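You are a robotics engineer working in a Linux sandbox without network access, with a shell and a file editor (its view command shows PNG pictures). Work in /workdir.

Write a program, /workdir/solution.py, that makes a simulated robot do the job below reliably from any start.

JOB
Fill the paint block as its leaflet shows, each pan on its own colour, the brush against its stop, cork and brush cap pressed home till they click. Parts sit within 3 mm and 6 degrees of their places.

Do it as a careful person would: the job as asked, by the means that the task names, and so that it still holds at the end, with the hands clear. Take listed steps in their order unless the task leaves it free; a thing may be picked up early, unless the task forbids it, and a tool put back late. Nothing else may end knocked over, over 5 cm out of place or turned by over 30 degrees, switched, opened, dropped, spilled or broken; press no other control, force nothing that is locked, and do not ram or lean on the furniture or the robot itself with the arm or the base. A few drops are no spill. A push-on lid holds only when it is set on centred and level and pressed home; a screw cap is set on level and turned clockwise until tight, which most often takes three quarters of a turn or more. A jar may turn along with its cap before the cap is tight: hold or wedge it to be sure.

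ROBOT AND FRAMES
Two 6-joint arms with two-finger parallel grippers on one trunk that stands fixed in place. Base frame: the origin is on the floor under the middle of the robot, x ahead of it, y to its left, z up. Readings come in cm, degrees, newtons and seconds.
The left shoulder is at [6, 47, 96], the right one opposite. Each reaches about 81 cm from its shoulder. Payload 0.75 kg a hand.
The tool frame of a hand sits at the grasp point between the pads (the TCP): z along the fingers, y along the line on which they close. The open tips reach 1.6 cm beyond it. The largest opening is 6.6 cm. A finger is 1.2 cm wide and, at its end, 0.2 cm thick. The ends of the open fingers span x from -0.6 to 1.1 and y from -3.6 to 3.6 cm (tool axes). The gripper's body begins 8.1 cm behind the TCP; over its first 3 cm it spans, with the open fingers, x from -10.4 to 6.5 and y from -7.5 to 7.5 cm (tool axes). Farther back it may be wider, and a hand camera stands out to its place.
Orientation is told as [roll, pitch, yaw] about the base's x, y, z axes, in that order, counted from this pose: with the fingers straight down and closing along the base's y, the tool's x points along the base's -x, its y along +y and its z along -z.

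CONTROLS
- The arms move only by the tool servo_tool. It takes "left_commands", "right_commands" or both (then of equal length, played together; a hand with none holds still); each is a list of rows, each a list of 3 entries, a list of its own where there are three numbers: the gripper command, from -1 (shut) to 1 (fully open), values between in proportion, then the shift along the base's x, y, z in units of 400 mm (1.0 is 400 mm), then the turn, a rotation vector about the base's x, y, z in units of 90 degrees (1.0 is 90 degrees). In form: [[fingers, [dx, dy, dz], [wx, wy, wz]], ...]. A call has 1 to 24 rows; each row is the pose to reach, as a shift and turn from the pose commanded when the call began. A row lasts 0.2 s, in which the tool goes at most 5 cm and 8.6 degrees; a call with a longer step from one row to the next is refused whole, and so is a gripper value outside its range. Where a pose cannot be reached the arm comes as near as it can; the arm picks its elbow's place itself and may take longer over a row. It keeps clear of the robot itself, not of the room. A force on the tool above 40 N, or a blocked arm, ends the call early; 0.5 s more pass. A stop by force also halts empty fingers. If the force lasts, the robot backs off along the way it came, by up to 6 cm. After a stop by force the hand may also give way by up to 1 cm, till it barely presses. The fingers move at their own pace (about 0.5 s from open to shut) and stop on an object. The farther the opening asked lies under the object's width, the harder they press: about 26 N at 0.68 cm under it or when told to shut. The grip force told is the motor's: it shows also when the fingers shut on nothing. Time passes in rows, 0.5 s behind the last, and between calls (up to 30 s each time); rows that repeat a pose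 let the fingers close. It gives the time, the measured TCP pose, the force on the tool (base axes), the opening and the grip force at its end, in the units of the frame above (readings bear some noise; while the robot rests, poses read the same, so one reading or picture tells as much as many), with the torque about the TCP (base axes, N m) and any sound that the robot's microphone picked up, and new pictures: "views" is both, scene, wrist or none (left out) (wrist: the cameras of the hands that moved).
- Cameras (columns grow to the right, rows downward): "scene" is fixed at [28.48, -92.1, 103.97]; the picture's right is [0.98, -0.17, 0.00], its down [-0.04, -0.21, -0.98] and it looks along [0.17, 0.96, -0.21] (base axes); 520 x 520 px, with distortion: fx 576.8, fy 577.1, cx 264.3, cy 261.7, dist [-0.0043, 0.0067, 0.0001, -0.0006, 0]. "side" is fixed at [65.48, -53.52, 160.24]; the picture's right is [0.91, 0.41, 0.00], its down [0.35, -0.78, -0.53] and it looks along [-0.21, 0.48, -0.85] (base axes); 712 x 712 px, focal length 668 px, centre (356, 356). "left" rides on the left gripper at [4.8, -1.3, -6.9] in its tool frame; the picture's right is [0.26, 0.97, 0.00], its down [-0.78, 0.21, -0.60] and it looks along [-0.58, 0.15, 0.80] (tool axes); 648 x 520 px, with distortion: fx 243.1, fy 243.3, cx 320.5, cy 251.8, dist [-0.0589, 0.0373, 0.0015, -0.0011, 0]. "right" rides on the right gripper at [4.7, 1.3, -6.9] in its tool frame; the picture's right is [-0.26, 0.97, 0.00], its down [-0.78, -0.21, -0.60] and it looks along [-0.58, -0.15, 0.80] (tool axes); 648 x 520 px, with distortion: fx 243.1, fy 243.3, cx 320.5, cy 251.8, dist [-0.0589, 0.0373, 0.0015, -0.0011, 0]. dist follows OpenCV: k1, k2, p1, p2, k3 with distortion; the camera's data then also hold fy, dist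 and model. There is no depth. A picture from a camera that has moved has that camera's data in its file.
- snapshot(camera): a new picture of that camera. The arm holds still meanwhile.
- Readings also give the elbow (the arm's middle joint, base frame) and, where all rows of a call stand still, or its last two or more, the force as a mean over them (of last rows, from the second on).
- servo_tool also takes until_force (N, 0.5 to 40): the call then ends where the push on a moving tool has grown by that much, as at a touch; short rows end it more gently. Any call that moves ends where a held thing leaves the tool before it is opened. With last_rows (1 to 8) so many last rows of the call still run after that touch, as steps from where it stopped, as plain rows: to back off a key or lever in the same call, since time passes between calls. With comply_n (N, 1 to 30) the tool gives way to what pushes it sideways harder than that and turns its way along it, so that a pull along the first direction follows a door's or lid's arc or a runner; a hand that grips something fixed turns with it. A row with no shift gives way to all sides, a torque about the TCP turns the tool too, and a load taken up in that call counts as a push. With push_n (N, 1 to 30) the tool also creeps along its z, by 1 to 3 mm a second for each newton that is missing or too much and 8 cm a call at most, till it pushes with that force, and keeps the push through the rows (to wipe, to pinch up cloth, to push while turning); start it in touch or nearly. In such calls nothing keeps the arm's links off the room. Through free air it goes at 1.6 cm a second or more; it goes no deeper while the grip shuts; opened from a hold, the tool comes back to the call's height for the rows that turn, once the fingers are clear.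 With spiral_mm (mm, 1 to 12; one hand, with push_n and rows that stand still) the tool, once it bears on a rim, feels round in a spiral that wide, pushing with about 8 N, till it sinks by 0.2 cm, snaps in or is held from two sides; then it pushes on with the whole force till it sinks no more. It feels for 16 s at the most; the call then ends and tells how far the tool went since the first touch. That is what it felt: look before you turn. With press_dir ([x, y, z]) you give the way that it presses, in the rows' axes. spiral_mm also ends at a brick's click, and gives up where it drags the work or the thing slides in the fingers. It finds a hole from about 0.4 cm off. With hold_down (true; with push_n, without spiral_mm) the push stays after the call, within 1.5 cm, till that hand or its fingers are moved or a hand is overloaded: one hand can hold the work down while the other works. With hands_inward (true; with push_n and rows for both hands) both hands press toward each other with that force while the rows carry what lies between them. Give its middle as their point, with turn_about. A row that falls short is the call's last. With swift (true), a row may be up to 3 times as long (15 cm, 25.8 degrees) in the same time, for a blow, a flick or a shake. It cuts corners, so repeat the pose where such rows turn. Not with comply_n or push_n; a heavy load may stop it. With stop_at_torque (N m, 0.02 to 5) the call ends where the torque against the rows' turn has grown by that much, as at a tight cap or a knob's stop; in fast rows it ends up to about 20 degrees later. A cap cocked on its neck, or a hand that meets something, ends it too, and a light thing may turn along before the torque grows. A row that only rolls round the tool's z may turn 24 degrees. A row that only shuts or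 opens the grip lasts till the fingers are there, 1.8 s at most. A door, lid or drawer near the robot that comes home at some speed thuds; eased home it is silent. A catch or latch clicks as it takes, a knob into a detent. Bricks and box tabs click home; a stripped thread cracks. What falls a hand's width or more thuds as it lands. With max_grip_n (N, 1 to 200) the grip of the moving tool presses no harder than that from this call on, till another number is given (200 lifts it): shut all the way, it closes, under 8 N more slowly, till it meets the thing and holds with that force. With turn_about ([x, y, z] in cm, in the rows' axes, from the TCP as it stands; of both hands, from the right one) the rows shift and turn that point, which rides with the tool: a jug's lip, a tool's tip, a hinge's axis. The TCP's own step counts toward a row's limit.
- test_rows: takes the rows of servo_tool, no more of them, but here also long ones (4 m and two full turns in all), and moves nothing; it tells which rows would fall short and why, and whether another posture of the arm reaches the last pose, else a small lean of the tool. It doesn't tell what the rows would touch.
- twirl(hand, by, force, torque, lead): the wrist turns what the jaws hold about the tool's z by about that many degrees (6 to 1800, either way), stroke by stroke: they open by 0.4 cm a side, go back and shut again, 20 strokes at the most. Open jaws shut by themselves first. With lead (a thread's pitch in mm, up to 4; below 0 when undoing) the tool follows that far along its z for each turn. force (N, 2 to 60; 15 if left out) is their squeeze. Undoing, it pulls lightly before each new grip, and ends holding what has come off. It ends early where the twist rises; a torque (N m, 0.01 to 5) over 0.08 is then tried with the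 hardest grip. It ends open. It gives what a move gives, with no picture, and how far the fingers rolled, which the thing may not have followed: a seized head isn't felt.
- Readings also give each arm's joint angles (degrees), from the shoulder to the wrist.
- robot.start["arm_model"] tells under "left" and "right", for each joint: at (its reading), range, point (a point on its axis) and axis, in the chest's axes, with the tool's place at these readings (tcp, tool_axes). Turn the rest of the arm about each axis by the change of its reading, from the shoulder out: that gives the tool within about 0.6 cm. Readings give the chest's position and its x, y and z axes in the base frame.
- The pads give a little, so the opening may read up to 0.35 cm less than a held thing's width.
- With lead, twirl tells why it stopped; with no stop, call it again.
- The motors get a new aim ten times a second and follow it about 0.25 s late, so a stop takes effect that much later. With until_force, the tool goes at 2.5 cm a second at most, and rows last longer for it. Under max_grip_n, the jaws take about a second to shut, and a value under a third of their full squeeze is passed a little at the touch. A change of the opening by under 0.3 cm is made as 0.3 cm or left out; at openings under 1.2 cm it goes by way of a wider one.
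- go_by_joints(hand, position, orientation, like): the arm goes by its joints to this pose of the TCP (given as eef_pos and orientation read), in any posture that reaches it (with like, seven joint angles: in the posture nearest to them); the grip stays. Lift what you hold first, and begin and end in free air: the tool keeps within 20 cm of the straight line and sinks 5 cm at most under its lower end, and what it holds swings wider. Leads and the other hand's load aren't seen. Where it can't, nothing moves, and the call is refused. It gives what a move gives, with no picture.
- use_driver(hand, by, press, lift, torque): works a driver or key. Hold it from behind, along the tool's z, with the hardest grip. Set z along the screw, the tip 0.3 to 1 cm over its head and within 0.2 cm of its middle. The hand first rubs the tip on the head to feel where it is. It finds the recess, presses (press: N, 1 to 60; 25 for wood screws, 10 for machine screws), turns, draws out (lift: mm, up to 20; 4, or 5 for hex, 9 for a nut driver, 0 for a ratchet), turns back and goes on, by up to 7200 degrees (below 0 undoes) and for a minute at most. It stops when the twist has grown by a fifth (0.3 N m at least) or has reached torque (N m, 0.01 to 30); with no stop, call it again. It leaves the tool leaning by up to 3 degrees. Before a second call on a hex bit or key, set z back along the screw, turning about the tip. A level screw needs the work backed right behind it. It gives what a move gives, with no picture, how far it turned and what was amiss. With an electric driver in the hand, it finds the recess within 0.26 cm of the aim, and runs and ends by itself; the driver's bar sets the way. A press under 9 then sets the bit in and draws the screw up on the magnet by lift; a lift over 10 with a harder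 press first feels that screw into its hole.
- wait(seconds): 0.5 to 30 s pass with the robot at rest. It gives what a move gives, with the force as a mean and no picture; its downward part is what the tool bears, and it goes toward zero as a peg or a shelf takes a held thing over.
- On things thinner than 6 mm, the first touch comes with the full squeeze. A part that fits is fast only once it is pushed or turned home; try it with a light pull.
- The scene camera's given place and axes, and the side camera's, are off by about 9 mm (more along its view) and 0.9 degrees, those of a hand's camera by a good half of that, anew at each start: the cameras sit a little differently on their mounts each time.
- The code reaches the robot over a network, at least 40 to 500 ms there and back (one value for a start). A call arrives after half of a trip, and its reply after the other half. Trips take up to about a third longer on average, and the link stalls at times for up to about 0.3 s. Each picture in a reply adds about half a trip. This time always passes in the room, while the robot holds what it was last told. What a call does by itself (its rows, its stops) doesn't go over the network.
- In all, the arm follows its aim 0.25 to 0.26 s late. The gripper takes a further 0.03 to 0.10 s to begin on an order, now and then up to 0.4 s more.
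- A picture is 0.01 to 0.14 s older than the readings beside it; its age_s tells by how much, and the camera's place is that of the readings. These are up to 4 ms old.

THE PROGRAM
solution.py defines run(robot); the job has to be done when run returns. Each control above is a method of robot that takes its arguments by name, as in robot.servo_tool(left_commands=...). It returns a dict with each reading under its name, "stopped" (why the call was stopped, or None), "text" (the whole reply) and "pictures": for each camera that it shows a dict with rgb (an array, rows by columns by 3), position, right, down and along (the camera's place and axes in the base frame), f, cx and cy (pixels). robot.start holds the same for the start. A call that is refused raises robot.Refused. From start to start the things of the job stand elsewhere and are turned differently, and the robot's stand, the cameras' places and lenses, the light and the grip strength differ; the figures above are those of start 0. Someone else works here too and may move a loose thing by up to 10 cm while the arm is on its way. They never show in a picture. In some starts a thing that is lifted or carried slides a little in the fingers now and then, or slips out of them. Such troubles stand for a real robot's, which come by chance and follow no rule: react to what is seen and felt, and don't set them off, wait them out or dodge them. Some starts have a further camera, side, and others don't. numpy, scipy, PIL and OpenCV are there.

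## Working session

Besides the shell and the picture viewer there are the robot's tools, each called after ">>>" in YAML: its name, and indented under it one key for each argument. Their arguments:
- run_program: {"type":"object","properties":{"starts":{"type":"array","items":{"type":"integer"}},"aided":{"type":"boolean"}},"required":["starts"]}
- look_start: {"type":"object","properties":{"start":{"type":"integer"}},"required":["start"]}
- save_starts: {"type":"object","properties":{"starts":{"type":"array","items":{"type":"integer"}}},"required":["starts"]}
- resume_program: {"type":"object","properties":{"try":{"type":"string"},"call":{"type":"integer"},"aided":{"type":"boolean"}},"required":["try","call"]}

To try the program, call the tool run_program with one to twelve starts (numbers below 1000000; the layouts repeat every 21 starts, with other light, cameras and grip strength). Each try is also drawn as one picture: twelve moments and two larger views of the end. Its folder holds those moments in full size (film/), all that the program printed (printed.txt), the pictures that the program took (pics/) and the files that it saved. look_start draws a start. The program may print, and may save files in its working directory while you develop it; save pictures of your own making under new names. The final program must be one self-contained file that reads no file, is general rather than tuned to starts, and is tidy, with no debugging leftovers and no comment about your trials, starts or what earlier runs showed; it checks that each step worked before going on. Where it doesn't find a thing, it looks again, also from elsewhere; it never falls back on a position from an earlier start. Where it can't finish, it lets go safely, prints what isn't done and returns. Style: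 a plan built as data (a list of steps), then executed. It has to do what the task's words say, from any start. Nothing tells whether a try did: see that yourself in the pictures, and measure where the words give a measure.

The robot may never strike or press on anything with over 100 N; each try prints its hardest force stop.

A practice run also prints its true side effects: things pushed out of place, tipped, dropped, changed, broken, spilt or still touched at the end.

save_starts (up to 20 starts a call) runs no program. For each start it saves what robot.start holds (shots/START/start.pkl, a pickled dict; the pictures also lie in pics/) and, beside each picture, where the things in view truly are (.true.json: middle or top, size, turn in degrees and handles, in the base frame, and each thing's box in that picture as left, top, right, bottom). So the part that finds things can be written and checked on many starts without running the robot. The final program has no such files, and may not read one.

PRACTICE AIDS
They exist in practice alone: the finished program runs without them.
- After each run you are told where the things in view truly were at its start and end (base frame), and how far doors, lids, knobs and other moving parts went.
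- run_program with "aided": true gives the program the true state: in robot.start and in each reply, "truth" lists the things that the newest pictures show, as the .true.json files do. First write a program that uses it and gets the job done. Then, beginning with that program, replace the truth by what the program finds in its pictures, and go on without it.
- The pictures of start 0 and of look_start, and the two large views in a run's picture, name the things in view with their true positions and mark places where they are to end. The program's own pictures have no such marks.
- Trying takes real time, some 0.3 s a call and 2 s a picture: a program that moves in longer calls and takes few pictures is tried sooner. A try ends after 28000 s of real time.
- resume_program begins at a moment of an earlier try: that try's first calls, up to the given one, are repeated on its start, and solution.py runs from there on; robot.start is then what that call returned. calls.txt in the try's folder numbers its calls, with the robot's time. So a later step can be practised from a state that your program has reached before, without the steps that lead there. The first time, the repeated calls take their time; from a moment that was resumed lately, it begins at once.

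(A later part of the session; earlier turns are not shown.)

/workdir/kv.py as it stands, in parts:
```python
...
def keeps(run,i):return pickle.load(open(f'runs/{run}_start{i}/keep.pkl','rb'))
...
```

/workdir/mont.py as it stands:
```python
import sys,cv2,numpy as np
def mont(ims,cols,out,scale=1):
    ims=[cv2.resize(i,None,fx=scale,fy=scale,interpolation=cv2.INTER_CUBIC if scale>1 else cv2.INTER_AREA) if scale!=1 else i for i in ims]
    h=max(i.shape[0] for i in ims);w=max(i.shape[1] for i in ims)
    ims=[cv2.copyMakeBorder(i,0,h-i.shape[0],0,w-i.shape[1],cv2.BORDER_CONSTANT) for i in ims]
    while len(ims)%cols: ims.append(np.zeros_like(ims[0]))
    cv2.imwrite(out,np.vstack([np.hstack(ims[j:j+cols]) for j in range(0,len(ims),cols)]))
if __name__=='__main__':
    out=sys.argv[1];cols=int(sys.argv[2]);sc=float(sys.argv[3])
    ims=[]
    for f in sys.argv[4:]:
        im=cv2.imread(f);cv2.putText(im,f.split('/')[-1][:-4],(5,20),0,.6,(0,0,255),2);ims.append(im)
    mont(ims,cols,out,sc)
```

```bash
cd /workdir && cat src/k_job.py src/l_run.py dev_log.py x_drop.py
```

```text
# ---------------------------------------------------------------- the steps of the job

def way_in(name):
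    """A round part's way home in three moves, each a list of (ahead, up, tipped in degrees) from its home.

    It comes tipped, so that its low edge dips into the well and is led to the middle by the well's far wall.
    """
    if name == "cork":
        return [(-0.1, 1.36, 5)], [(-0.1 + 0.02 * k, 1.36 - 0.2 * k, 5) for k in range(1, 6)], [(0, -0.04, 0)]
    low = 0.1 * SIZES[name][0]
    slide = zip(np.interp(range(9), [0, 3, 8], [-0.3, -0.28, 0.12]), np.interp(range(9), [0, 3, 8], [0.9 + low, 0.65, 0.25]))
    return [(-0.3, 1.0 + low, 6)], [(x, z, 6) for x, z in slide], [(-0.1 if name == "pot" else 0, 0.05, 0)]


def offset(ahead, up, tipped=0, aside=0):
    return frame(turn(LEFT * np.radians(tipped)), (ahead, aside, up))


def lies_home(miss):
    ends = carry(miss, [BRUSH_TIP, -BRUSH_TIP]) - [BRUSH_TIP, -BRUSH_TIP]
    return -0.6 < miss[0, 3] < 0.2 and abs(miss[1, 3]) < 0.3 and abs(ends[:, 1]).max() < 0.5 and ends[:, 2].max() < 0.52


class Job(Dragging):
    """The steps. One whose result already holds does nothing."""

    corked = capped = False                             # whether the cork and the cap have clicked

    def bring(self, arm, over):
        """Carries the held part to a pose near its home and looks at both. Gives its home as seen from there."""
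        name = arm.part
        for _ in range(3):
            home, relief, reserve = self.berth(name)
            pose = way_to(arm, name, home, inv(arm.held), relief - 0.2, reserve - 1.25)[1]
            if pose is None:
                raise Trouble(f"the {name} can't be put home as it is held")
            seat = inv(self.block) @ pose
            self.travel(arm, pose @ over @ inv(arm.held), look=True)
            view = self.look(arm)
            if not self.feel(view):
                raise Trouble(f"the {name} sits badly in the fingers")
            if view.block is None:
                self.find_block(arm)
            elif norm(gap(arm.pose @ arm.held, view.block @ seat @ over)[:3]) < 1.2:
                return view.block @ seat
        raise Trouble(f"the {name} doesn't come over its place")

    def guide(self, arm, home, moves, free=False):
        """Leads the held part through poses near its home, one call for each list of them."""
        for move in moves:
            tools = [home @ offset(*point) @ inv(arm.held) for point in move]
            arm.follow(arm.line(tools[0], 0.3) if len(tools) == 1 else arm.through(tools), free=free)

    def insert(self, name):
        """Fetches a round part and lets go of it in its place."""
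        arm = self.fetch(name)
        moves = way_in(name)
        home = self.bring(arm, offset(0, moves[0][0][1] + 0.9 + DROOP.get(name, 0) / 2, moves[0][0][2]))
        self.guide(arm, home, moves[:1], free=True)
        self.guide(arm, home, moves[1:])
        self.let_go(arm)
        return arm

    def inspect(self, arm, name):
        """How a part sits: its pose relative to its home, from the picture just taken or else from a new one."""
        self.loose[name] = self.home(name)
        self.lost.pop(name, None)
        view = self.look(arm)
        if view.block is None:
            self.find_block(arm)
            self.loose[name] = self.home(name)
            self.view_from(arm, middle(name, self.home(name)), 7)
            view = self.look(arm)
        home = (self.block if view.block is None else view.block) @ HOMES[name]
        fit = fit_seated(view, name, home)
        if fit.merit < 0.3:
            self.lose(name)
            raise Trouble(f"the {name} is not in its place")
        self.loose[name] = fit.world
        return inv(home) @ fit.world

    def settle_in(self, name):
        self.seated.add(name)
        del self.loose[name]

    def touch(self, arm, point, alone=True, lean=10):
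        """Brings the shut fingertips down to a point."""
        ways = [(pitch, side) for pitch in range(lean - 6, 42, 3) for side in range(-60, 61, 20)]
        tools = np.array([tool_at(point, arm.bearing(point) + np.radians(side), np.radians(pitch)) for pitch, side in ways])
        best = cheapest(arm, tools, abs(np.array(ways) - (lean, 0)) @ (1, 0.3), self.relief() - 0.8, 0, 0.5)[1]
        if best is None:
            raise Trouble(f"the {arm.side} fingertips can't get there")
        arm.width = 0
        self.travel(arm, shifted(tools[best], UP * 1.5), alone)
        arm.descend(tools[best], 0.7)

    def seat(self, name):
        """A pan, the dish or the pot goes into its well; if it sticks aslant, its high side is pushed down."""
        if name in self.seated:
            return
        radius, height = SIZES[name]
        arm = self.insert(name)
        for pushes_left in (2, 1, 0):
            miss = self.inspect(arm, name)
            if is_home(miss):
                return self.settle_in(name)
            if not pushes_left or tilt(miss) < 0.04:
                raise Trouble(f"the {name} doesn't sit in its well")
            pose = self.loose[name]
            high = -unit(pose[:3, 2] * (1, 1, 0))
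            self.touch(arm, carry(pose, UP * height) + high * (radius / 2 if name in PAINT else radius - 0.15))
            arm.move(shifted(arm.pose, -0.6 * UP - 0.4 * high), 0.2, free=False)
            arm.lift(1.5)
            arm.width = open_for(name)
            arm.lift(1.5, look=True)

    def cork(self):
        """The cork is set on the pot and pressed till it clicks."""
        if "cork" in self.seated:
            return
        if self.corked:
            arm = self.nearest_arm(self.home("cork")[:3, 3])
        else:
            for each in self.arms:
                each.clicked = False
            arm = self.insert("cork")
            self.inspect(arm, "cork")
        for _ in range(2):
            pose = self.loose.get("cork", self.home("cork"))
            self.touch(arm, carry(pose, UP * (SIZES["cork"][1] - 0.1)) - pose[:3, 2] * (1, 1, 0) * 5)
            for force in (6, 11, 16, 22, 28):
                press({arm: -UP * force})
                self.corked |= arm.clicked
                if self.corked:
                    break
            press({arm: np.zeros(3)})
            arm.lift(1.5)
            arm.width = open_for("cork")
            arm.lift(2.0, look=True)
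            if is_home(self.inspect(arm, "cork")) and self.corked:
                return self.settle_in("cork")
        raise Trouble("the cork doesn't click home")

    def lay(self, name):
        """The brush is laid between its pegs and slid against its stop."""
        if name not in self.loose and name not in self.lost:
            return
        if name in self.loose and lies_home(inv(self.home(name)) @ self.loose[name]):
            self.look_at(self.right, name)
            if lies_home(self.inspect(self.right, name)):
                return self.settle_in(name)
        arm = self.fetch(name)
        home = self.bring(arm, offset(0.6, 1.8))
        arm.reach(home @ offset(0.6, 0.85) @ inv(arm.held), 0.3, 0.22, 3)
        self.guide(arm, home, [[(0.6, 0.15)], [(-0.35, 0.15)], [(-0.35, -0.05)]])
        self.let_go(arm)
        if not lies_home(self.inspect(arm, name)):
            raise Trouble(f"the {name} doesn't lie against its stop")
        self.settle_in(name)

    def face_bristles(self, arm, home):
        """Brings the cap's mouth in front of the brush's tip, by sight. Gives the tip's place from the cap's home."""
        brush = home @ inv(HOMES["cap"]) @ HOMES["brush"]
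        tip = carry(inv(home) @ brush, BRUSH_TIP)
        for look, height in enumerate([1.2] + [0.12] * 6):
            arm.move(home @ offset(tip[0] + 2.7, height, 0, tip[1]) @ inv(arm.held), 0.4, look=True)
            view = hand_view(arm)
            fit = fit_part(view, "brush", brush, [0.3, 0.4, 0.05], [0.01, 0.3, 2], [0.6, 0.7, 0],
                           outline=bristle_outline)
            if fit.share > 0.7 and fit.sought > 16:
                tip = carry(inv(home) @ fit.world, BRUSH_TIP)
            elif look == 0:
                break
            felt, miss = self.feel(view), carry(inv(home) @ arm.pose @ arm.held, CAP_MOUTH) - tip
            if felt and abs(miss[1]) < 0.17 and -0.1 < miss[2] < 0.28:
                return tip
        raise Trouble("the cap doesn't come in front of the bristles")

    def thread(self):
        """The cap takes the bristles in, is lifted over the pegs and left to roll in between them."""
        if "brush" not in self.seated:
            return
        arm = self.fetch("cap")
        home = self.bring(arm, offset(0, 3, 0, 1))
        self.mouth_known = False
        self.unseat("brush")
        x, y, _ = self.face_bristles(arm, home) + 1.55 * AHEAD
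        self.guide(arm, home, [[(x, 0.05, 0, y)], [(x - 0.05, 0.7, 0, y / 2)], [(1.8, 0.7)]], free=True)
        self.guide(arm, home, [[(1.7, 0.1)]])
        self.release(arm, 1.0)
        arm.lift(2.5)
        self.seated.add(CAPPED)
        del self.loose["cap"], self.loose["brush"]

    def cap_on_bristles(self, arm):
        """Looks whether the cap lies in line with the brush. Gives its home, and how far it still is from there."""
        view, home = self.close_look(arm, "cap", 2.5)
        fit = fit_part(view, "cap", home @ offset(1.2, 0), [1.5, 0.3, 0.1], [0.01, 0.7, 3], [1.6, 0.5, 0])
        miss = (inv(home) @ fit.world)[:3, 3]
        if fit.share * colour_merit(view, "cap", fit.world) < 0.4 or not -0.5 < miss[0] < 2.5 or abs(miss[1]) > 0.6:
            self.seated.remove(CAPPED)
            self.loose["brush"], self.lost["cap"] = self.home("brush"), fit.world
            raise Trouble("the cap doesn't lie between its pegs")
        return shifted(home, home[:3, 1] * miss[1] / 2), miss[0]

    def press_cap(self):
        """The cap is held low by its closed end and pressed on till it clicks, while the left hand holds the block."""
        if self.capped:
            return
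        arm = self.right
        home, way = self.cap_on_bristles(arm)
        inward, across = -home[:3, 0], home[:3, 1]
        self.touch(self.left, carry(self.block, STEADY), alone=False, lean=30)
        arm.descend(home @ offset(way + 0.2, -0.08) @ holds_for("cap", STEEPEST)[0][1], 0.8)
        arm.grip(0)
        arm.clicked, start = False, carry(arm.pose, TIP)
        anchors = {self.left: self.left.joints, arm: arm.line(shifted(arm.pose, way / 2 * inward), 1.0)[-1]}
        for force in range(0, 22, 3):
            if not spans(arm, "cap"):
                break
            press({arm: force * (inward + 0.2 * across) - 4 * UP, self.left: -15 * UP - force * inward}, anchors)
            if arm.clicked or norm(carry(arm.pose, TIP) - start - way * inward) > max(way + 0.3, 1.0):
                break
        self.capped = arm.clicked
        press({arm: -2 * UP, self.left: -10 * UP})
        arm.grip(diameter("cap") + 1.3)
        arm.lift(3.5)
        press({self.left: np.zeros(3)})
        self.left.lift(4)
        if not self.capped:
            raise Trouble("the cap doesn't click home")
        self.unseat(CAPPED)

    def look_at(self, arm, name, height=5.0):
        """Takes a close picture of a part's home."""
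        arm.width = open_for(name)
        if name in RODS:
            hold = holds_for(name, STEEPEST)[0][1]
            self.travel(arm, shifted(self.home(name) @ hold, UP * height), look=True)
        else:
            self.view_from(arm, middle(name, self.home(name)), height)

    def close_look(self, arm, name, height):
        """A close picture of a part's home, and that home as seen from there."""
        for _ in range(3):
            self.look_at(arm, name, height)
            before, view = self.survey.place, self.look(arm)
            if view.block is None:
                self.find_block(arm)
            elif extent(self.survey.place - before) < 1.0:
                return view, view.block @ HOMES[name]
        raise Trouble("the block doesn't show from close by")

    def check(self):
        """A last look at all the parts; one that is not home after all is left to be done again."""
        self.right.width = OPEN
        self.view_from(self.right, self.block[:3, 3], 10)
        view = self.look(self.right)
        for name in sorted(self.seated - {"pot", CAPPED}):
            home = (self.block if view.block is None else view.block) @ HOMES[name]
            fit = fit_seated(view, name, home)
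            if fit.merit < 0.3 or not is_home(inv(home) @ fit.world):
                arm = self.nearest_arm(home[:3, 3])
                self.look_at(arm, name)
                self.unseat(name)
                if not is_home(self.inspect(arm, name)):
                    raise Trouble(f"the {name} has come out of its place")
                self.settle_in(name)

    def withdraw(self):
        for arm in self.arms:
            self.park(arm)
# ---------------------------------------------------------------- the plan

PLAN = [("look over the table", Job.look_over),
        ("draw the block near", Job.draw_block_near),
        *[(f"seat the {name} pan", Job.seat, name) for name in PAINT],
        ("seat the dish", Job.seat, "dish"),
        ("seat the pot", Job.seat, "pot"),
        ("cork the pot", Job.cork),
        ("lay the brush against its stop", Job.lay, "brush"),
        ("lead the cap over the bristles", Job.thread),
        ("press the cap home", Job.press_cap),
        ("see that the capped brush lies against its stop", Job.lay, CAPPED),
        ("check the filled block", Job.check)]
ATTEMPTS = 6


def attempt(robot, title, action, *arguments):
    """Runs an action and tells whether it went through."""
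    try:
        action(*arguments)
        return True
    except (Trouble, robot.Refused) as trouble:
        print(f"{title}: {trouble}")
        return False


def run(robot):
    """Works through the plan; after a trouble it makes safe and takes the plan from the top again."""
    job, troubles, step = Job(robot), [0] * len(PLAN), 0
    while step < len(PLAN):
        title, action, *arguments = PLAN[step]
        if attempt(robot, title, action, job, *arguments):
            step += 1
            continue
        attempt(robot, "make safe", job.recover)
        troubles[step] += 1
        if troubles[step] == ATTEMPTS:
            break
        step = 0
    attempt(robot, "withdraw", job.withdraw)
    print("not done: " + "; ".join(entry[0] for entry in PLAN[step:]) if PLAN[step:] else "the paint block is filled")
# development wrapper: logs and saves data
import pickle,time,sys
np.set_printoptions(precision=2,suppress=True,linewidth=200)
def dg(x): return np.r_[x[:3],np.degrees(x[3:])]
LOGF=open('dev.txt','w');KEEP=[];NC=[0]
def log(*a): print(f'[{NC[0]}]',*a,file=LOGF,flush=True)
def _wrap(owner,name,after):
    f=getattr(owner,name) if not isinstance(owner,dict) else owner[name]
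    def g(*a,**k):
        r=f(*a,**k);after(r,*a,**k);return r
    if isinstance(owner,dict):owner[name]=g
    else:setattr(owner,name,g)
G=globals()
def _note(r,arm,reply,aim):
    if getattr(_note,'last',None) is not reply:NC[0]+=1
    _note.last=reply
    ls=[l for l in reply['text'].split('\n') if not l.startswith(('t:','left_','right_','chest','right joints','left joints','truth')) and l.strip()]
    ls=[l for l in ls if not l.startswith('stops so far')]
    if ls or reply['stopped']:log('   note',ls,reply['stopped'])
_wrap(Arm,'note',_note)
def _keep(tag,view,**kw):
    KEEP.append(dict(tag=tag,n=NC[0],pic=dict(rgb=view.rgb.astype(np.uint8),f=view.focal[0],fy=view.focal[1],cx=view.centre[0],cy=view.centre[1],dist=view.dist,right=view.pose[:3,0],down=view.pose[:3,1],along=view.pose[:3,2],position=view.pose[:3,3]),hidden=np.packbits(view.hidden),cloth=getattr(view,'cloth',None),tool=view.tool,**kw))
_wrap(G,'fit_seated',lambda r,v,n,p:(log('   seated?',n,f'{r.share:.2f} {r.merit:.2f}',dg(gap(p,r.world))),_keep('seated',v,name=n,pose=p,fit=r.world)))
_wrap(G,'fit_block',lambda r,v,b,*a,**k:log('   block',v.arm.side,f'{r.share:.2f}/{r.loose_share:.2f}',r.sought,dg(gap(b,v.pose@r.pose))) if a else None)
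def _mouth(r,view,pose):
    face=colour_at(view,carry(pose,0.25*ring(8)[:,[2,0,1]]-2.1*AHEAD));side=colour_at(view,carry(pose,strip(-1.5,1.5)))
    log('   mouth',r,face,side,pose[:3,3],np.degrees(heading(pose[:3,0])));_keep('mouth',view,pose=pose,result=r)
_wrap(G,'shows_mouth',_mouth)
_fp=fit_part
def fit_part(view,name,pose,*a,**k):
    r=_fp(view,name,pose,*a,**k);c=sys._getframe(1).f_code.co_name
    if c in('feel','face_bristles','cap_on_bristles'):
        d=gap(pose,r.world);log('  ',c,name,f'{r.share:.2f}',dg(np.r_[pose[:3,:3].T@d[:3],pose[:3,:3].T@d[3:]]))
        if r.share<.7 or name in RODS:_keep(c,view,name=name,pose=pose,fit=r.world)
    return r
_fl=fit_lying
def fit_lying(view,name,pose,sweep):
    r=_fl(view,name,pose,sweep)
    if sys._getframe(1).f_code.co_name=='sight':
        log('   sight',name,f'{r.share:.2f} {r.merit:.2f}',r.world[:3,3],dg(gap(pose,r.world)))
        if r.merit<.45:_keep('sight',view,name=name,pose=pose,fit=r.world)
    return r
_pk=Hands.pick
def _pick(s,arm,name,pose,hold):
    log('pick',name,arm.side,'at',pose[:3,3],'lean',round(np.degrees(tilt(hold@frame(FINGERS_DOWN)))),'swerve',round(np.degrees(wrap(heading(pose[:3,0])-arm.bearing(pose[:3,3])))))
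    r=_pk(s,arm,name,pose,hold);log('   picked',r,arm.reading('grip_width'),dg(gap(inv(hold),arm.held)) if r else '');return r
Hands.pick=_pick
_wrap(Hands,'put_down',lambda r,s,arm,spot:log('   put down'))
_wrap(Scene,'lose',lambda r,s,n:log('   LOST',n))
_wrap(Scene,'recognise',lambda r,s,v:(log('   recognise; still lost',list(s.lost)),[_keep('search',x,lost=list(s.lost)) for x in v]))
_wrap(Scene,'find_block',lambda r,s,a:log('   FOUND BLOCK',s.survey.place))
_wrap(Dragging,'best_route',lambda r,s:log('route',(r[0]*[1,1,57.3]).round(1).tolist(),r[1]))
_wrap(Dragging,'best_stroke',lambda r,s,g:log('stroke',r[0].side,r[1][:3,3],'lean',round(np.degrees(tilt(r[1]@frame(FINGERS_DOWN)))),r[2].round(1),r[3]*[1,1,57.3]))
_gd=Job.guide
def _guide(s,arm,seat,moves,*a,**k):
    out=[]
    for m in moves:
        _gd(s,arm,seat,[m],*a,**k);out.append(f"{(inv(seat)@arm.pose@arm.held)[:3,3]} F{np.round(arm.reading('contact_force')).astype(int)}")
    log('   guide swerve',round(np.degrees(wrap(heading(seat[:3,0])-arm.bearing(seat[:3,3])))),' | '.join(out))
Job.guide=_guide
_wrap(G,'press',lambda r,f,*a:log('   press',[(a.side,v.round(0),carry(a.pose,TIP),a.reading('contact_force')) for a,v in f.items()]))
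_wrap(Survey,'update',lambda r,s,v,f,*a:log('   chi',round(s.chi),r,s.place*[1,1,57.3]) if s.chi>20 else None)
_wrap(Job,'face_bristles',lambda r,s,arm,home:log('   faced tip',r,'mouth',carry(inv(home)@arm.pose@arm.held,CAP_MOUTH)))
_wrap(Job,'cap_on_bristles',lambda r,s,arm:log('   cap on bristles: way',r[1]))
_wrap(Job,'inspect',lambda r,s,arm,n:log('   inspect',n,dg(gap(np.eye(4),r))))
MOVES=[]
_fo=Arm.follow
def _follow(arm,path,*a,**k):
    rec=dict(n=NC[0],side=arm.side,by=[sys._getframe(i).f_code.co_name for i in(1,2,3)],q0=arm.joints,aim0=arm.aim,sag=arm.drift.copy(),path=np.array(path),part=arm.part)
    _fo(arm,path,*a,**k);rec.update(q=arm.joints,aim=arm.aim,F=arm.reading('contact_force'),t=arm.reply['t']);MOVES.append(rec)
Arm.follow=_follow
_at=attempt
def attempt(robot,title,action,*a):
    log('==',title,'t',round(time.process_time()))
    def act(*a):
        if a:attempt.job=a[0]
        try:action(*a)
        except Exception as e:
            import traceback;log('TROUBLE',e,[f.name for f in traceback.extract_tb(e.__traceback__)]);raise
    r=_at(robot,title,act,*a)
    if title.startswith('look over') and r:
        j=a[0];log('block',j.survey.place*[1,1,57.3],'front',j.bench.front,{n:p[:2,3].round(1).tolist() for n,p in j.loose.items()},list(j.lost))
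        pickle.dump((j.survey.place,j.loose,j.bench.__dict__,[x.errors for x in j.arms],robot.start),open('state.pkl','wb'))
    return r
_run=run
def run(robot):
    try:_run(robot)
    finally:
        j=attempt.job;log('end block',j.survey.place*[1,1,57.3] if j.survey else None);pickle.dump(KEEP,open('keep.pkl','wb'));pickle.dump(MOVES,open('moves.pkl','wb'))
# stress test: the fingers let go in mid-carry now and then
_rng=[];_dropped={}
_fo2=Arm.follow
def _dropper(arm,path,*a,**k):
    if not _rng:_rng.append(np.random.default_rng(int(abs(arm.robot.start['left_eef_pos'][0]*1000+arm.robot.start['right_eef_pos'][1]*77))+DROP_SEED))
    r=_rng[0]
    if arm.part and sys._getframe(1).f_code.co_name=='travel' and len(path)>8 and _dropped.get(arm.part,0)<1 and r.random()<DROP_P.get(arm.part,DROP_P['pan']):
        _dropped[arm.part]=1
        aims=arm.aims_for(path);n=int(r.integers(4,min(len(aims)-1,21)));batch=aims[:n+2];c=arm.commands(batch)
        for row in next(iter(c.values()))[n-1:]:row[0]=float(min((diameter(arm.part)+.5)/OPEN*2-1,1))
        arm.parked=False;arm.note(arm.robot.servo_tool(**c,views='none'),batch[-1])
        log('DROPPED',arm.part,'row',n,'of',len(aims),(arm.pose@arm.held)[:3,3]);print('(let go of',arm.part,')')
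        _fo2(arm,[arm.joints],rest=3,free=False)
        raise Trouble('the held thing left the tool')
    return _fo2(arm,path,*a,**k)
Arm.follow=_dropper
DROP_SEED=0;DROP_P=dict(pan=.13,dish=.3,pot=.5,cork=.5,brush=.35,cap=.35)
```

```bash
cd /workdir && for s in 52 53 58 62 63 64 65 66 67 68 69 70; do echo "=== $s"; grep -E "DROPPED|TROUBLE|LOST" runs/023_start$s/dev.txt | cut -c1-200 | head -24; done; cat kshow.py; cat lib.py; cat kv.py
```

```text
=== 52
[182] DROPPED dish row 20 of 22 [44.18 -9.06 77.09]
[183] TROUBLE the held thing left the tool ['act', 'seat', 'insert', 'bring', 'travel', '_dropper']
[191] TROUBLE the dish sits badly in the fingers ['act', 'seat', 'insert', 'bring']
[211] DROPPED pot row 15 of 19 [50.86 -9.11 79.88]
[212] TROUBLE the held thing left the tool ['act', 'seat', 'insert', 'bring', 'travel', '_dropper']
[233] TROUBLE not in sight: pot ['act', 'seat', 'insert', 'fetch', 'find_lost']
[254] TROUBLE not in sight: pot ['act', 'seat', 'insert', 'fetch', 'find_lost']
[275] TROUBLE not in sight: pot ['act', 'seat', 'insert', 'fetch', 'find_lost']
[296] TROUBLE not in sight: pot ['act', 'seat', 'insert', 'fetch', 'find_lost']
[317] TROUBLE not in sight: pot ['act', 'seat', 'insert', 'fetch', 'find_lost']
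=== 53
[38]    LOST red
[139] DROPPED dish row 6 of 22 [ 59.48 -36.64  79.41]
[140] TROUBLE the held thing left the tool ['act', 'seat', 'insert', 'bring', 'travel', '_dropper']
[148] TROUBLE the right arm stopped: stopped in row 13 (right hand): the held thing left the tool; the commanded pose is now the measured one ['act', 'seat', 'insert', 'bring', 'travel', '_dropper', '
[209] DROPPED cap row 16 of 20 [40.51 -7.61 79.89]
[210] TROUBLE the held thing left the tool ['act', 'thread', 'bring', 'travel', '_dropper']
=== 58
[47]    LOST pink
[172] DROPPED dish row 7 of 16 [ 49.88 -21.62  77.73]
[173] TROUBLE the held thing left the tool ['act', 'seat', 'insert', 'bring', 'travel', '_dropper']
[191] DROPPED pot row 4 of 24 [ 37.54 -31.55  79.88]
[192] TROUBLE the held thing left the tool ['act', 'seat', 'insert', 'bring', 'travel', '_dropper']
[243] TROUBLE the right arm has no free way there ['act', 'thread', 'bring', 'travel']
[245] DROPPED cap row 19 of 36 [ 58.54 -36.1   77.23]
[246] TROUBLE the held thing left the tool ['act', 'recover', 'g', 'put_down', 'travel', '_dropper']
[246] TROUBLE a hand is not free ['act', 'thread', 'fetch']
=== 62
[21]    LOST red
[69] DROPPED red row 15 of 20 [51.69  0.74 77.69]
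[70] TROUBLE the held thing left the tool ['act', 'seat', 'insert', 'bring', 'travel', '_dropper']
[193] DROPPED cork row 15 of 21 [ 51.74 -10.37  79.96]
[194] TROUBLE the held thing left the tool ['act', 'cork', 'insert', 'bring', 'travel', '_dropper']
[221] DROPPED brush row 6 of 16 [ 41.72 -11.88  78.34]
[222] TROUBLE the held thing left the tool ['act', 'lay', 'bring', 'travel', '_dropper']
[245] DROPPED cap row 15 of 22 [43.94 -8.18 79.95]
[246] TROUBLE the held thing left the tool ['act', 'thread', 'bring', 'travel', '_dropper']
[257] TROUBLE the right arm stopped: stopped in row 7 (right hand): the held thing left the tool; the commanded pose is now the measured one ['act', 'thread', 'bring', 'travel', '_dropper', '_follow',
[262] TROUBLE the cap is out of reach ['act', 'thread', 'fetch', 'set_aside']
[263] TROUBLE the cap is out of reach ['act', 'thread', 'fetch', 'set_aside']
[264] TROUBLE the cap is out of reach ['act', 'thread', 'fetch', 'set_aside']
[265] TROUBLE the cap is out of reach ['act', 'thread', 'fetch', 'set_aside']
=== 63
[109] DROPPED purple row 19 of 22 [48.1   4.14 77.79]
[110] TROUBLE the held thing left the tool ['act', 'seat', 'insert', 'bring', 'travel', '_dropper']
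[169] DROPPED dish row 17 of 19 [43.45 -4.6  77.1 ]
[170] TROUBLE the held thing left the tool ['act', 'seat', 'insert', 'bring', 'travel', '_dropper']
[200] DROPPED cork row 16 of 21 [50.68 -8.97 80.29]
[201] TROUBLE the held thing left the tool ['act', 'cork', 'insert', 'bring', 'travel', '_dropper']
[241] DROPPED cap row 11 of 25 [ 48.88 -13.4   79.85]
[242] TROUBLE the held thing left the tool ['act', 'thread', 'bring', 'travel', '_dropper']
=== 64
[70] DROPPED blue row 8 of 19 [60.91 15.8  77.53]
[71] TROUBLE the held thing left the tool ['act', 'seat', 'insert', 'bring', 'travel', '_dropper']
[179] DROPPED brush row 7 of 15 [41.93 -5.42 78.48]
[180] TROUBLE the held thing left the tool ['act', 'lay', 'bring', 'travel', '_dropper']
=== 65
[26] DROPPED pot row 10 of 25 [44.67 -4.55 80.63]
[27] TROUBLE the held thing left the tool ['act', 'draw_block_near', 'set_aside', 'g', 'put_down', 'travel', '_dropper']
[54] DROPPED red row 13 of 15 [50.97 -1.59 76.56]
[55] TROUBLE the held thing left the tool ['act', 'seat', 'insert', 'bring', 'travel', '_dropper']
[148] DROPPED green row 10 of 13 [43.8   8.03 77.57]
[149] TROUBLE the held thing left the tool ['act', 'seat', 'insert', 'bring', 'travel', '_dropper']
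[170] TROUBLE not in sight: green ['act', 'seat', 'insert', 'fetch', 'find_lost']
[191] TROUBLE not in sight: green ['act', 'seat', 'insert', 'fetch', 'find_lost']
[212] TROUBLE not in sight: green ['act', 'seat', 'insert', 'fetch', 'find_lost']
[233] TROUBLE not in sight: green ['act', 'seat', 'insert', 'fetch', 'find_lost']
[254] TROUBLE not in sight: green ['act', 'seat', 'insert', 'fetch', 'find_lost']
=== 66
[33] DROPPED pot row 13 of 20 [ 48.23 -12.85  79.99]
[34] TROUBLE the held thing left the tool ['act', 'draw_block_near', 'set_aside', 'g', 'put_down', 'travel', '_dropper']
[130] DROPPED brown row 10 of 16 [42.02  9.54 77.62]
[131] TROUBLE the held thing left the tool ['act', 'seat', 'insert', 'bring', 'travel', '_dropper']
[160] DROPPED dish row 16 of 21 [43.26 -2.24 79.25]
[161] TROUBLE the held thing left the tool ['act', 'seat', 'insert', 'bring', 'travel', '_dropper']
=== 67
[131] DROPPED green row 6 of 13 [47.38 15.11 77.61]
[132] TROUBLE the held thing left the tool ['act', 'seat', 'insert', 'bring', 'travel', '_dropper']
[151] DROPPED dish row 15 of 18 [44.66 -2.29 77.71]
[152] TROUBLE the held thing left the tool ['act', 'seat', 'insert', 'bring', 'travel', '_dropper']
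[160] TROUBLE the right arm stopped: stopped in row 10 (right hand): the held thing left the tool; the commanded pose is now the measured one ['act', 'seat', 'insert', 'bring', 'travel', '_dropper', '
[178] DROPPED pot row 13 of 15 [51.11 -1.71 78.12]
[179] TROUBLE the held thing left the tool ['act', 'seat', 'insert', 'bring', 'travel', '_dropper']
[217] TROUBLE the brush sits badly in the fingers ['act', 'lay', 'bring']
[229] DROPPED brush row 20 of 25 [38.48  4.34 80.87]
[230] TROUBLE the held thing left the tool ['act', 'lay', 'bring', 'travel', '_dropper']
[252] TROUBLE not in sight: brush ['act', 'lay', 'fetch', 'find_lost']
[273] TROUBLE not in sight: brush ['act', 'lay', 'fetch', 'find_lost']
[294] TROUBLE not in sight: brush ['act', 'lay', 'fetch', 'find_lost']
[315] TROUBLE not in sight: brush ['act', 'lay', 'fetch', 'find_lost']
=== 68
[101] DROPPED purple row 5 of 22 [42.02 20.6  77.76]
[102] TROUBLE the held thing left the tool ['act', 'seat', 'insert', 'bring', 'travel', '_dropper']
[162] DROPPED dish row 13 of 20 [ 47.72 -14.63  77.72]
[163] TROUBLE the held thing left the tool ['act', 'seat', 'insert', 'bring', 'travel', '_dropper']
[171] TROUBLE the dish sits badly in the fingers ['act', 'seat', 'insert', 'bring']
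=== 69
[60] DROPPED red row 14 of 20 [50.9   0.64 77.66]
[61] TROUBLE the held thing left the tool ['act', 'seat', 'insert', 'bring', 'travel', '_dropper']
[85]    LOST pink
[109] DROPPED purple row 15 of 20 [47.53  4.9  77.83]
[110] TROUBLE the held thing left the tool ['act', 'seat', 'insert', 'bring', 'travel', '_dropper']
[148] DROPPED brown row 7 of 17 [40.27 11.28 77.81]
[149] TROUBLE the held thing left the tool ['act', 'seat', 'insert', 'bring', 'travel', '_dropper']
[170] TROUBLE not in sight: brown ['act', 'seat', 'insert', 'fetch', 'find_lost']
[191] TROUBLE not in sight: brown ['act', 'seat', 'insert', 'fetch', 'find_lost']
[212] TROUBLE not in sight: brown ['act', 'seat', 'insert', 'fetch', 'find_lost']
[233] TROUBLE not in sight: brown ['act', 'seat', 'insert', 'fetch', 'find_lost']
[254] TROUBLE not in sight: brown ['act', 'seat', 'insert', 'fetch', 'find_lost']
=== 70
[51]    LOST yellow
[119] DROPPED blue row 8 of 15 [53.76  2.85 77.65]
[120] TROUBLE the held thing left the tool ['act', 'seat', 'insert', 'bring', 'travel', '_dropper']
[138] DROPPED purple row 14 of 22 [48.15  7.91 77.75]
[139] TROUBLE the held thing left the tool ['act', 'seat', 'insert', 'bring', 'travel', '_dropper']
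[167] DROPPED black row 16 of 18 [43.1  -0.29 77.08]
[168] TROUBLE the held thing left the tool ['act', 'seat', 'insert', 'bring', 'travel', '_dropper']
[229] DROPPED cork row 15 of 18 [51.71 -6.67 80.32]
[230] TROUBLE the held thing left the tool ['act', 'cork', 'insert', 'bring', 'travel', '_dropper']
# kshow.py RUN START n0 n1 out [tags]
from kv import *
from mont import mont
import sys
run,i,n0,n1,out=sys.argv[1],int(sys.argv[2]),int(sys.argv[3]),int(sys.argv[4]),sys.argv[5]
ims=[];last=None
for k in keeps(run,i):
    if n0<=k['n']<=n1 and (len(sys.argv)<7 or k['tag'] in sys.argv[6:]):
        key=k['pic']['rgb'][::40,::40].tobytes()
        if key==last:continue
        last=key
        im=k['pic']['rgb'][...,::-1].copy()
        if 'fit' in k:
            v=kview(k);P=inv(v.pose)@k['fit']
            for p in drawn(v,P,part_outline(k['name'],inv(P)[:3,3]))[0]:
                if abs(p).max()<2000:cv2.circle(im,tuple(int(x) for x in p),1,(0,0,255),-1)
        cv2.putText(im,f"{k['n']} {k['tag']} {k.get('name','')}",(5,20),0,.6,(0,0,255),2);ims.append(im)
mont(ims[:6],2 if len(ims)<5 else 3,out)
import glob,pickle,json,time,sys
for _f in sorted(glob.glob('/workdir/src/*.py')):
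    exec(compile(open(_f).read(),_f,'exec'))
from mont import mont
np.set_printoptions(precision=2,suppress=True,linewidth=200)
def dg(x): return np.r_[x[:3],np.degrees(x[3:])]
def truth_of(i): return {t['name']:t for f in glob.glob(f'/workdir/shots/{i}/pics/*.true.json') for t in json.load(open(f))['things']}
def overlay(view,items,scale=1,crop=None):
    im=np.clip(view.rgb,0,255).astype(np.uint8)[:,:,::-1]
    x0,y0,x1,y1=crop or (0,0,im.shape[1],im.shape[0])
    x0=max(0,int(x0));y0=max(0,int(y0))
    im=cv2.resize(im[y0:int(y1),x0:int(x1)],None,fx=scale,fy=scale,interpolation=cv2.INTER_CUBIC)
    for pose,table,col in items:
        px=view.project(carry(pose,table[:,:3]))
        for u in px[view.clear(px)]: cv2.circle(im,tuple(np.round((u-[x0,y0]+.5)*scale-.5).astype(int)),1,col,-1)
    return im
from lib import *
def kview(k):
    v=View(k['pic']);v.hidden=np.unpackbits(k['hidden']).reshape(v.hidden.shape);v.cloth=k['cloth'];v.tool=k['tool']
    if v.cloth is not None:v.bare=(colour_gap(v.smooth,"cloth",v.cloth)<0.75).astype(np.uint8)
    return v
def keeps(run,i):return pickle.load(open(f'runs/{run}_start{i}/keep.pkl','rb'))
def crop(v,P,r,size=300,items=()):
    c=v.pixels(P[:3,3]);im=overlay(v,items,size/(2*r),(c[0]-r,c[1]-r,c[0]+r,c[1]+r));return im
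```

```bash
cd /workdir && python kshow.py 023 65 149 160 a.png search; sed -n '/^\[245\]/,/^\[263\]/p' runs/023_start62/dev.txt | cut -c1-220; echo; sed -n '/^\[21[0-9]\]/p' runs/023_start67/dev.txt | cut -c1-200
```

```text
[245] DROPPED cap row 15 of 22 [43.94 -8.18 79.95]
[246] TROUBLE the held thing left the tool ['act', 'thread', 'bring', 'travel', '_dropper']
[246] == make safe t 54
[247] == look over the table t 54
[247] block [ 45.84   1.42 -89.93] front 36.0 {} ['cap']
[247] == draw the block near t 54
[247] == seat the red pan t 54
[247] == seat the orange pan t 54
[247] == seat the yellow pan t 54
[247] == seat the blue pan t 54
[247] == seat the purple pan t 54
[247] == seat the pink pan t 54
[247] == seat the black pan t 54
[247] == seat the brown pan t 54
[247] == seat the green pan t 54
[247] == seat the dish t 54
[247] == seat the pot t 54
[247] == cork the pot t 54
[247] == lay the brush against its stop t 54
[247] == lead the cap over the bristles t 54
[250]    recognise; still lost []
[251]    block right 0.54/0.66 140 [ 0.05  0.06 -0.04 -0.15 -0.33 -0.82]
[251]    sight cap 1.00 0.98 [ 47.13 -15.92  74.63] [ 0.02  0.08 -0.02 -0.21  0.09 -0.68]
[251]    mouth False [114.61  98.98  50.8 ] [238.17 191.67  97.77] [ 47.13 -15.92  74.63] 65.79331613362923
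[251] pick cap right at [ 47.13 -15.92  74.63] lean 0 swerve -151
[253]    block right 1.00/1.00 34 [ 0.17 -0.06  0.19 -0.04 -0.34 -0.3 ]
[253]    sight cap 1.00 0.98 [ 47.1  -16.1   74.64] [-0.03 -0.18  0.01  0.74 -0.33 -0.03]
[256]    picked True 1.22 [-0.08  0.    0.05  0.08 -0.07 -0.05]
[257]    note ['stopped in row 7 (right hand): the held thing left the tool; the commanded pose is now the measured one'] stopped in row 7 (right hand): the held thing left the tool; the commanded pose is now the measure
[257] TROUBLE the right arm stopped: stopped in row 7 (right hand): the held thing left the tool; the commanded pose is now the measured one ['act', 'thread', 'bring', 'travel', '_dropper', '_follow', 'follow']
[257] == make safe t 55
[258] == look over the table t 55
[258] block [ 45.84   1.42 -89.93] front 36.0 {} ['cap']
[258] == draw the block near t 55
[258] == seat the red pan t 55
[258] == seat the orange pan t 55
[258] == seat the yellow pan t 55
[258] == seat the blue pan t 55
[258] == seat the purple pan t 55
[258] == seat the pink pan t 55
[258] == seat the black pan t 55
[258] == seat the brown pan t 55
[258] == seat the green pan t 55
[258] == seat the dish t 55
[258] == seat the pot t 55
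[258] == cork the pot t 55
[258] == lay the brush against its stop t 55
[258] == lead the cap over the bristles t 55
[261]    recognise; still lost []
[262]    block right 0.93/1.00 28 [ 0.07  0.08 -0.03 -0.11 -0.37 -1.03]
[262]    sight cap 0.97 0.91 [ 45.77 -20.54  74.64] [-0.05  0.05  0.01 -0.18  0.15  2.98]
[262]    mouth False [108.96  93.48  47.91] [254.29 225.03 126.68] [ 45.77 -20.54  74.64] 53.31179194723454
[262] TROUBLE the cap is out of reach ['act', 'thread', 'fetch', 'set_aside']
[262] == make safe t 56
[263] == look over the table t 56

[210]    press [('right', array([0., 0., 0.]), array([50.06, -2.05, 80.61]), [-4.3, -3.1, -1.8])]
[212]    block right 0.65/0.94 210 [-0.02 -0.02  0.    0.17 -0.12 -0.02]
[212]    seated? cork 0.84 0.84 [-0.06  0.    0.02 -0.27  0.66  0.  ]
[212]    inspect cork [-0.   -0.06  0.02 -0.67 -0.24 -0.  ]
[212] == lay the brush against its stop t 53
[212] pick brush right at [ 49.59 -14.28  74.93] lean 15 swerve -102
[213]    block right 0.51/0.69 183 [-0.14  0.56 -0.24  0.52  0.08 -0.73]
[213]    sight brush 0.84 0.79 [ 49.43 -14.71  75.47] [-0.15 -0.43  0.53 -0.77 -0.36  0.8 ]
[216]    picked True 1.1 [-0.02  0.    0.33 -0.28  0.43 -0.42]
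[217]    block right 0.61/0.88 163 [ 0.02  0.    0.01  0.07  0.05 -0.03]
[217]    feel brush 0.23 [-0.49 -0.01  0.06  0.    0.87  0.6 ]
[217]    feel brush 0.22 [-0.47  0.1  -0.45  0.   -0.2   0.32]
[217]    feel brush 0.16 [-0.45  0.07 -0.03  0.    0.94  1.09]
[217]    feel brush 0.11 [ 0.37  0.09  0.07 -0.   -2.97  1.27]
[217]    feel brush 0.17 [-0.43  0.05 -0.13 -0.   -0.28  0.54]
[217]    feel brush 0.10 [ 0.58  0.06  0.04 -0.   -1.93  0.19]
[217]    feel brush 0.15 [ 0.19  0.06  0.04 -0.    1.57 -0.54]
[217]    feel brush 0.09 [-0.35  0.03 -0.02  0.    0.51  0.63]
[217]    feel brush 0.07 [ 0.31  0.05  0.02 -0.   -0.92  0.19]
[217]    feel brush 0.10 [-0.21  0.02 -0.   -0.    2.52 -2.06]
[217]    feel brush 0.12 [ 0.43  0.02  0.04 -0.   -0.83  0.67]
[217]    feel brush 0.12 [-0.35  0.02  0.02 -0.   -1.46  1.49]
[217]    feel brush 0.09 [ 0.11  0.06  0.05 -0.   -0.65  0.21]
[217]    feel brush 0.41 [-0.45 -0.05 -0.07 -0.   -2.2   1.86]
[217]    feel brush 0.14 [-0.13  0.03 -0.    0.    0.63  0.41]
[217]    feel brush 0.17 [ 0.25  0.04 -0.03 -0.   -4.04  0.92]
[217]    feel brush 0.58 [-0.63  0.01 -0.18  0.    0.03  0.26]
[217]    feel brush 0.26 [ 0.24 -0.   -0.07 -0.   -2.71  0.77]
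[217]    feel brush 0.20 [ 0.04  0.02  0.16 -0.    0.18  1.29]
[217]    feel brush 0.61 [-0.36 -0.04 -0.3   0.   -0.08 -0.26]
[217]    feel brush 0.28 [-0.46 -0.    0.06  0.    0.98  0.15]
[217]    feel brush 0.26 [-0.34  0.01 -0.21 -0.   -1.68  0.41]
[217]    feel brush 0.48 [ 0.15 -0.05 -0.23 -0.    0.49 -0.97]
[217]    feel brush 0.47 [-0.51 -0.05 -0.05  0.    0.36 -0.9 ]
[217]    feel brush 0.31 [ 0.07 -0.02 -0.27  0.   -1.06 -0.41]
[217]    feel brush 0.25 [ 0.5  -0.05 -0.23  0.    2.54  0.12]
[217]    feel brush 0.28 [ 0.16 -0.04 -0.09  0.    0.18 -0.63]
[217]    feel brush 0.22 [-0.42 -0.03  0.12 -0.   -0.11 -0.73]
[217]    feel brush 0.30 [-0.34  0.01  0.34  0.   -0.84 -0.51]
[217]    feel brush 0.23 [ 0.47 -0.08 -0.3   0.    2.37  0.55]
[217]    feel brush 0.26 [ 0.11 -0.04 -0.22 -0.    0.1  -0.97]
[217]    feel brush 0.10 [ 0.1  -0.01 -0.08 -0.   -2.37  0.65]
[217]    feel brush 0.16 [-0.06 -0.06  0.05 -0.   -4.32  0.06]
[217]    feel brush 0.27 [ 0.15 -0.02 -0.33 -0.   -0.47  1.02]
[217]    feel brush 0.47 [ 0.26  0.01  0.04 -0.   -1.55  0.67]
[217]    feel brush 0.36 [ 0.2   0.02  0.17  0.   -0.78 -0.73]
[217]    feel brush 0.32 [ 0.1  -0.04 -0.04 -0.    0.8  -0.68]
[217]    feel brush 0.17 [ 0.23 -0.04  0.18  0.    1.37  0.32]
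[217]    feel brush 0.27 [-0.05  0.07 -0.3  -0.    0.18 -0.99]
[217]    feel brush 0.43 [-0.42  0.07 -0.3   0.   -1.55 -1.86]
[217] TROUBLE the brush sits badly in the fingers ['act', 'lay', 'bring']
[217] == make safe t 55
```

View /workdir/a.png

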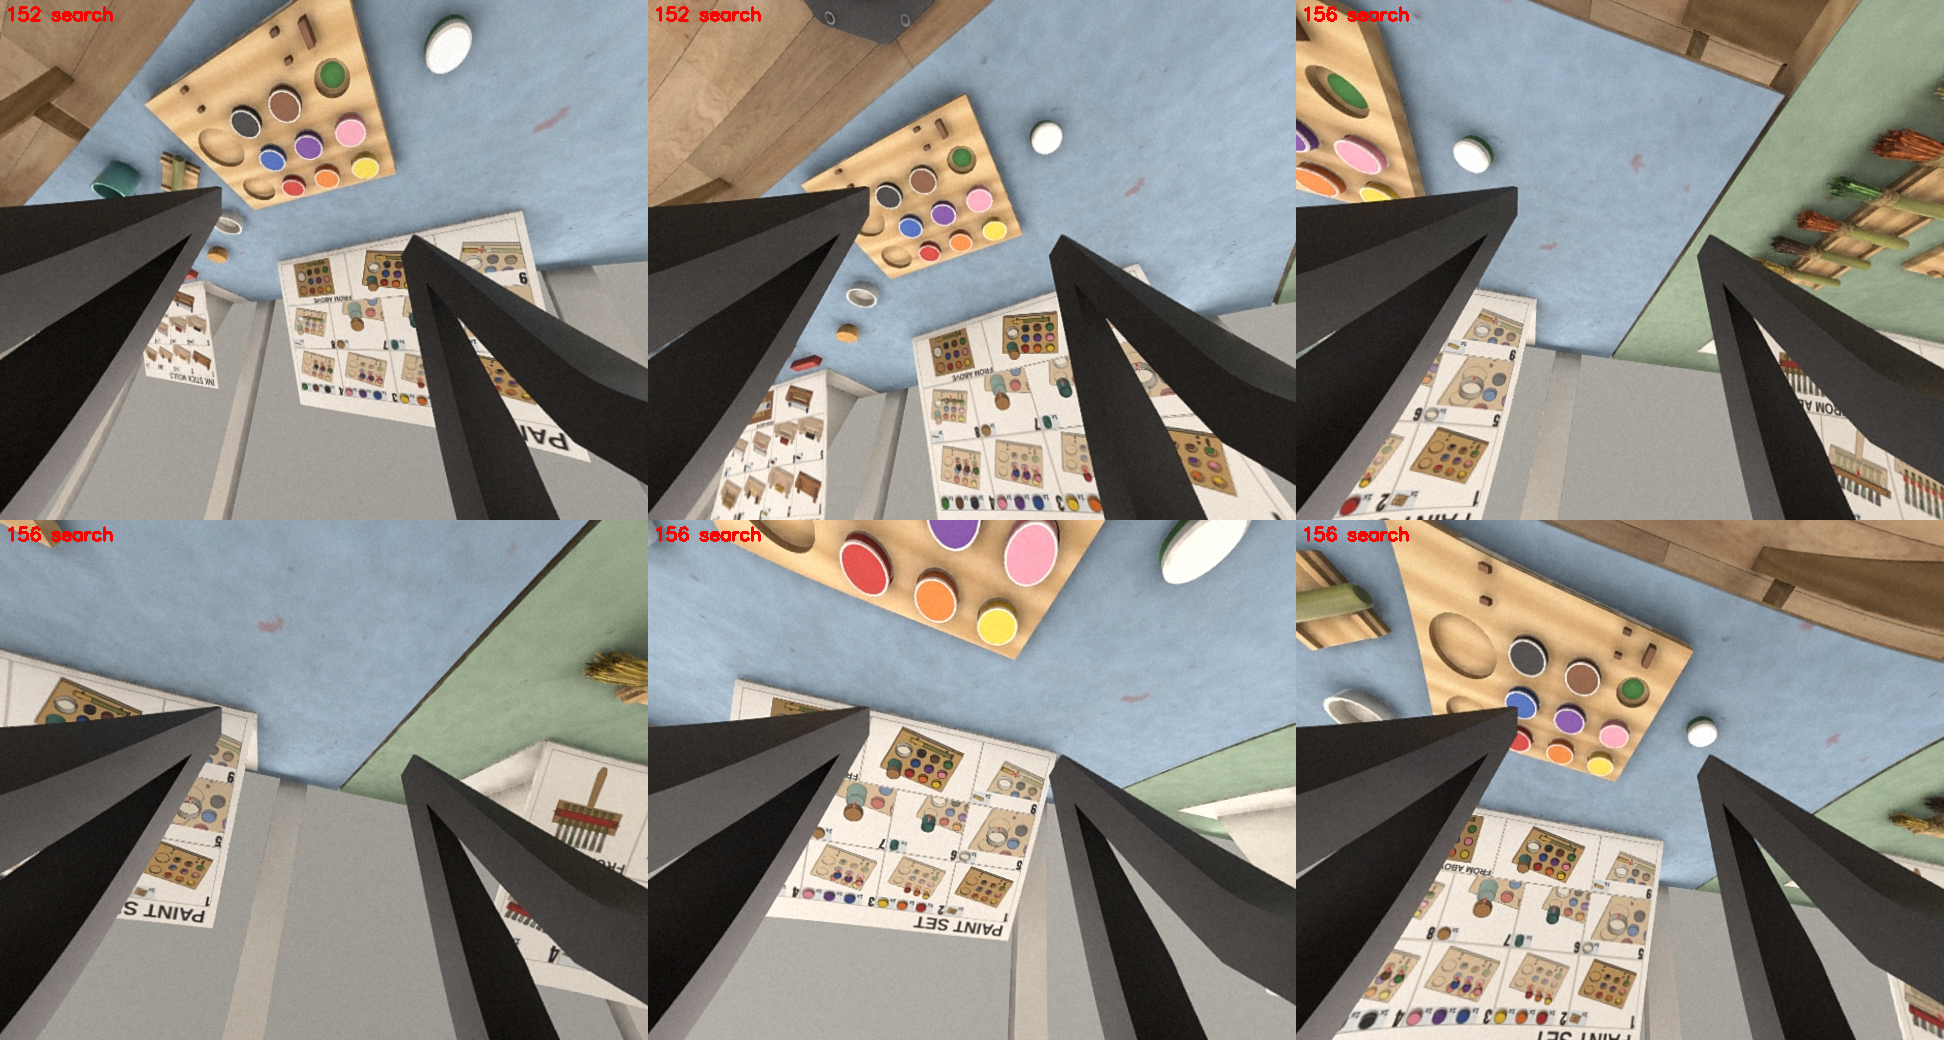

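```bash
cd /workdir && python - <<'E'
from kv import *
ims=[];last=None
for run,i,ns in(('023',67,(217,)),('023',62,(262,261)),('023',69,(152,)),('023',52,(215,))):
  for k in keeps(run,i):
    if k['n'] in ns:
        key=k['pic']['rgb'][::40,::40].tobytes()
        if key==last:continue
        last=key
        im=k['pic']['rgb'][...,::-1].copy()
        cv2.putText(im,f"{i} {k['n']} {k['tag']} {k.get('name','')}",(5,20),0,.6,(0,0,255),2);ims.append(im)
print(len(ims));mont(ims[:4]+ims[4:5]+ims[6:7],3,'a.png')
E
sed -n '/^\[21[7-9]\]/p;/^\[22[0-9]\]/p' runs/023_start67/dev.txt | grep -v "feel\|== " | cut -c1-200
```

```text
12
[217]    block right 0.61/0.88 163 [ 0.02  0.    0.01  0.07  0.05 -0.03]
[217] TROUBLE the brush sits badly in the fingers ['act', 'lay', 'bring']
[220]    block right 0.00/0.00 0 [-1.05  0.95  0.   -0.    0.    0.  ]
[222]    press [('right', array([0., 0., 0.]), array([ 53.04, -26.3 ,  74.86]), [0.8, 0.4, -0.8])]
[224]    block right 0.00/0.00 0 [0.14 0.01 0.   0.   0.   0.  ]
[224]    sight brush 0.86 0.66 [ 53.44 -26.28  75.13] [-0.08 -0.19  0.27 -0.54  1.35  0.16]
[224]    put down
[224] block [ 45.45   4.87 -87.31] front 36.0 {'cap': [40.7, -27.4], 'brush': [53.4, -26.3]} []
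[224] pick brush right at [ 53.44 -26.28  75.13] lean 15 swerve 179
[225]    block right 0.00/0.00 0 [-1.05  0.95 -0.    0.   -0.   -0.  ]
[225]    sight brush 0.77 0.61 [ 53.55 -26.22  74.99] [ 0.11  0.06 -0.14  0.13 -0.3   0.05]
[228]    picked True 1.14 [ 0.08  0.   -0.   -0.06  0.32  0.19]
[229]    note ['heard: thud'] None
[229] DROPPED brush row 20 of 25 [38.48  4.34 80.87]
```

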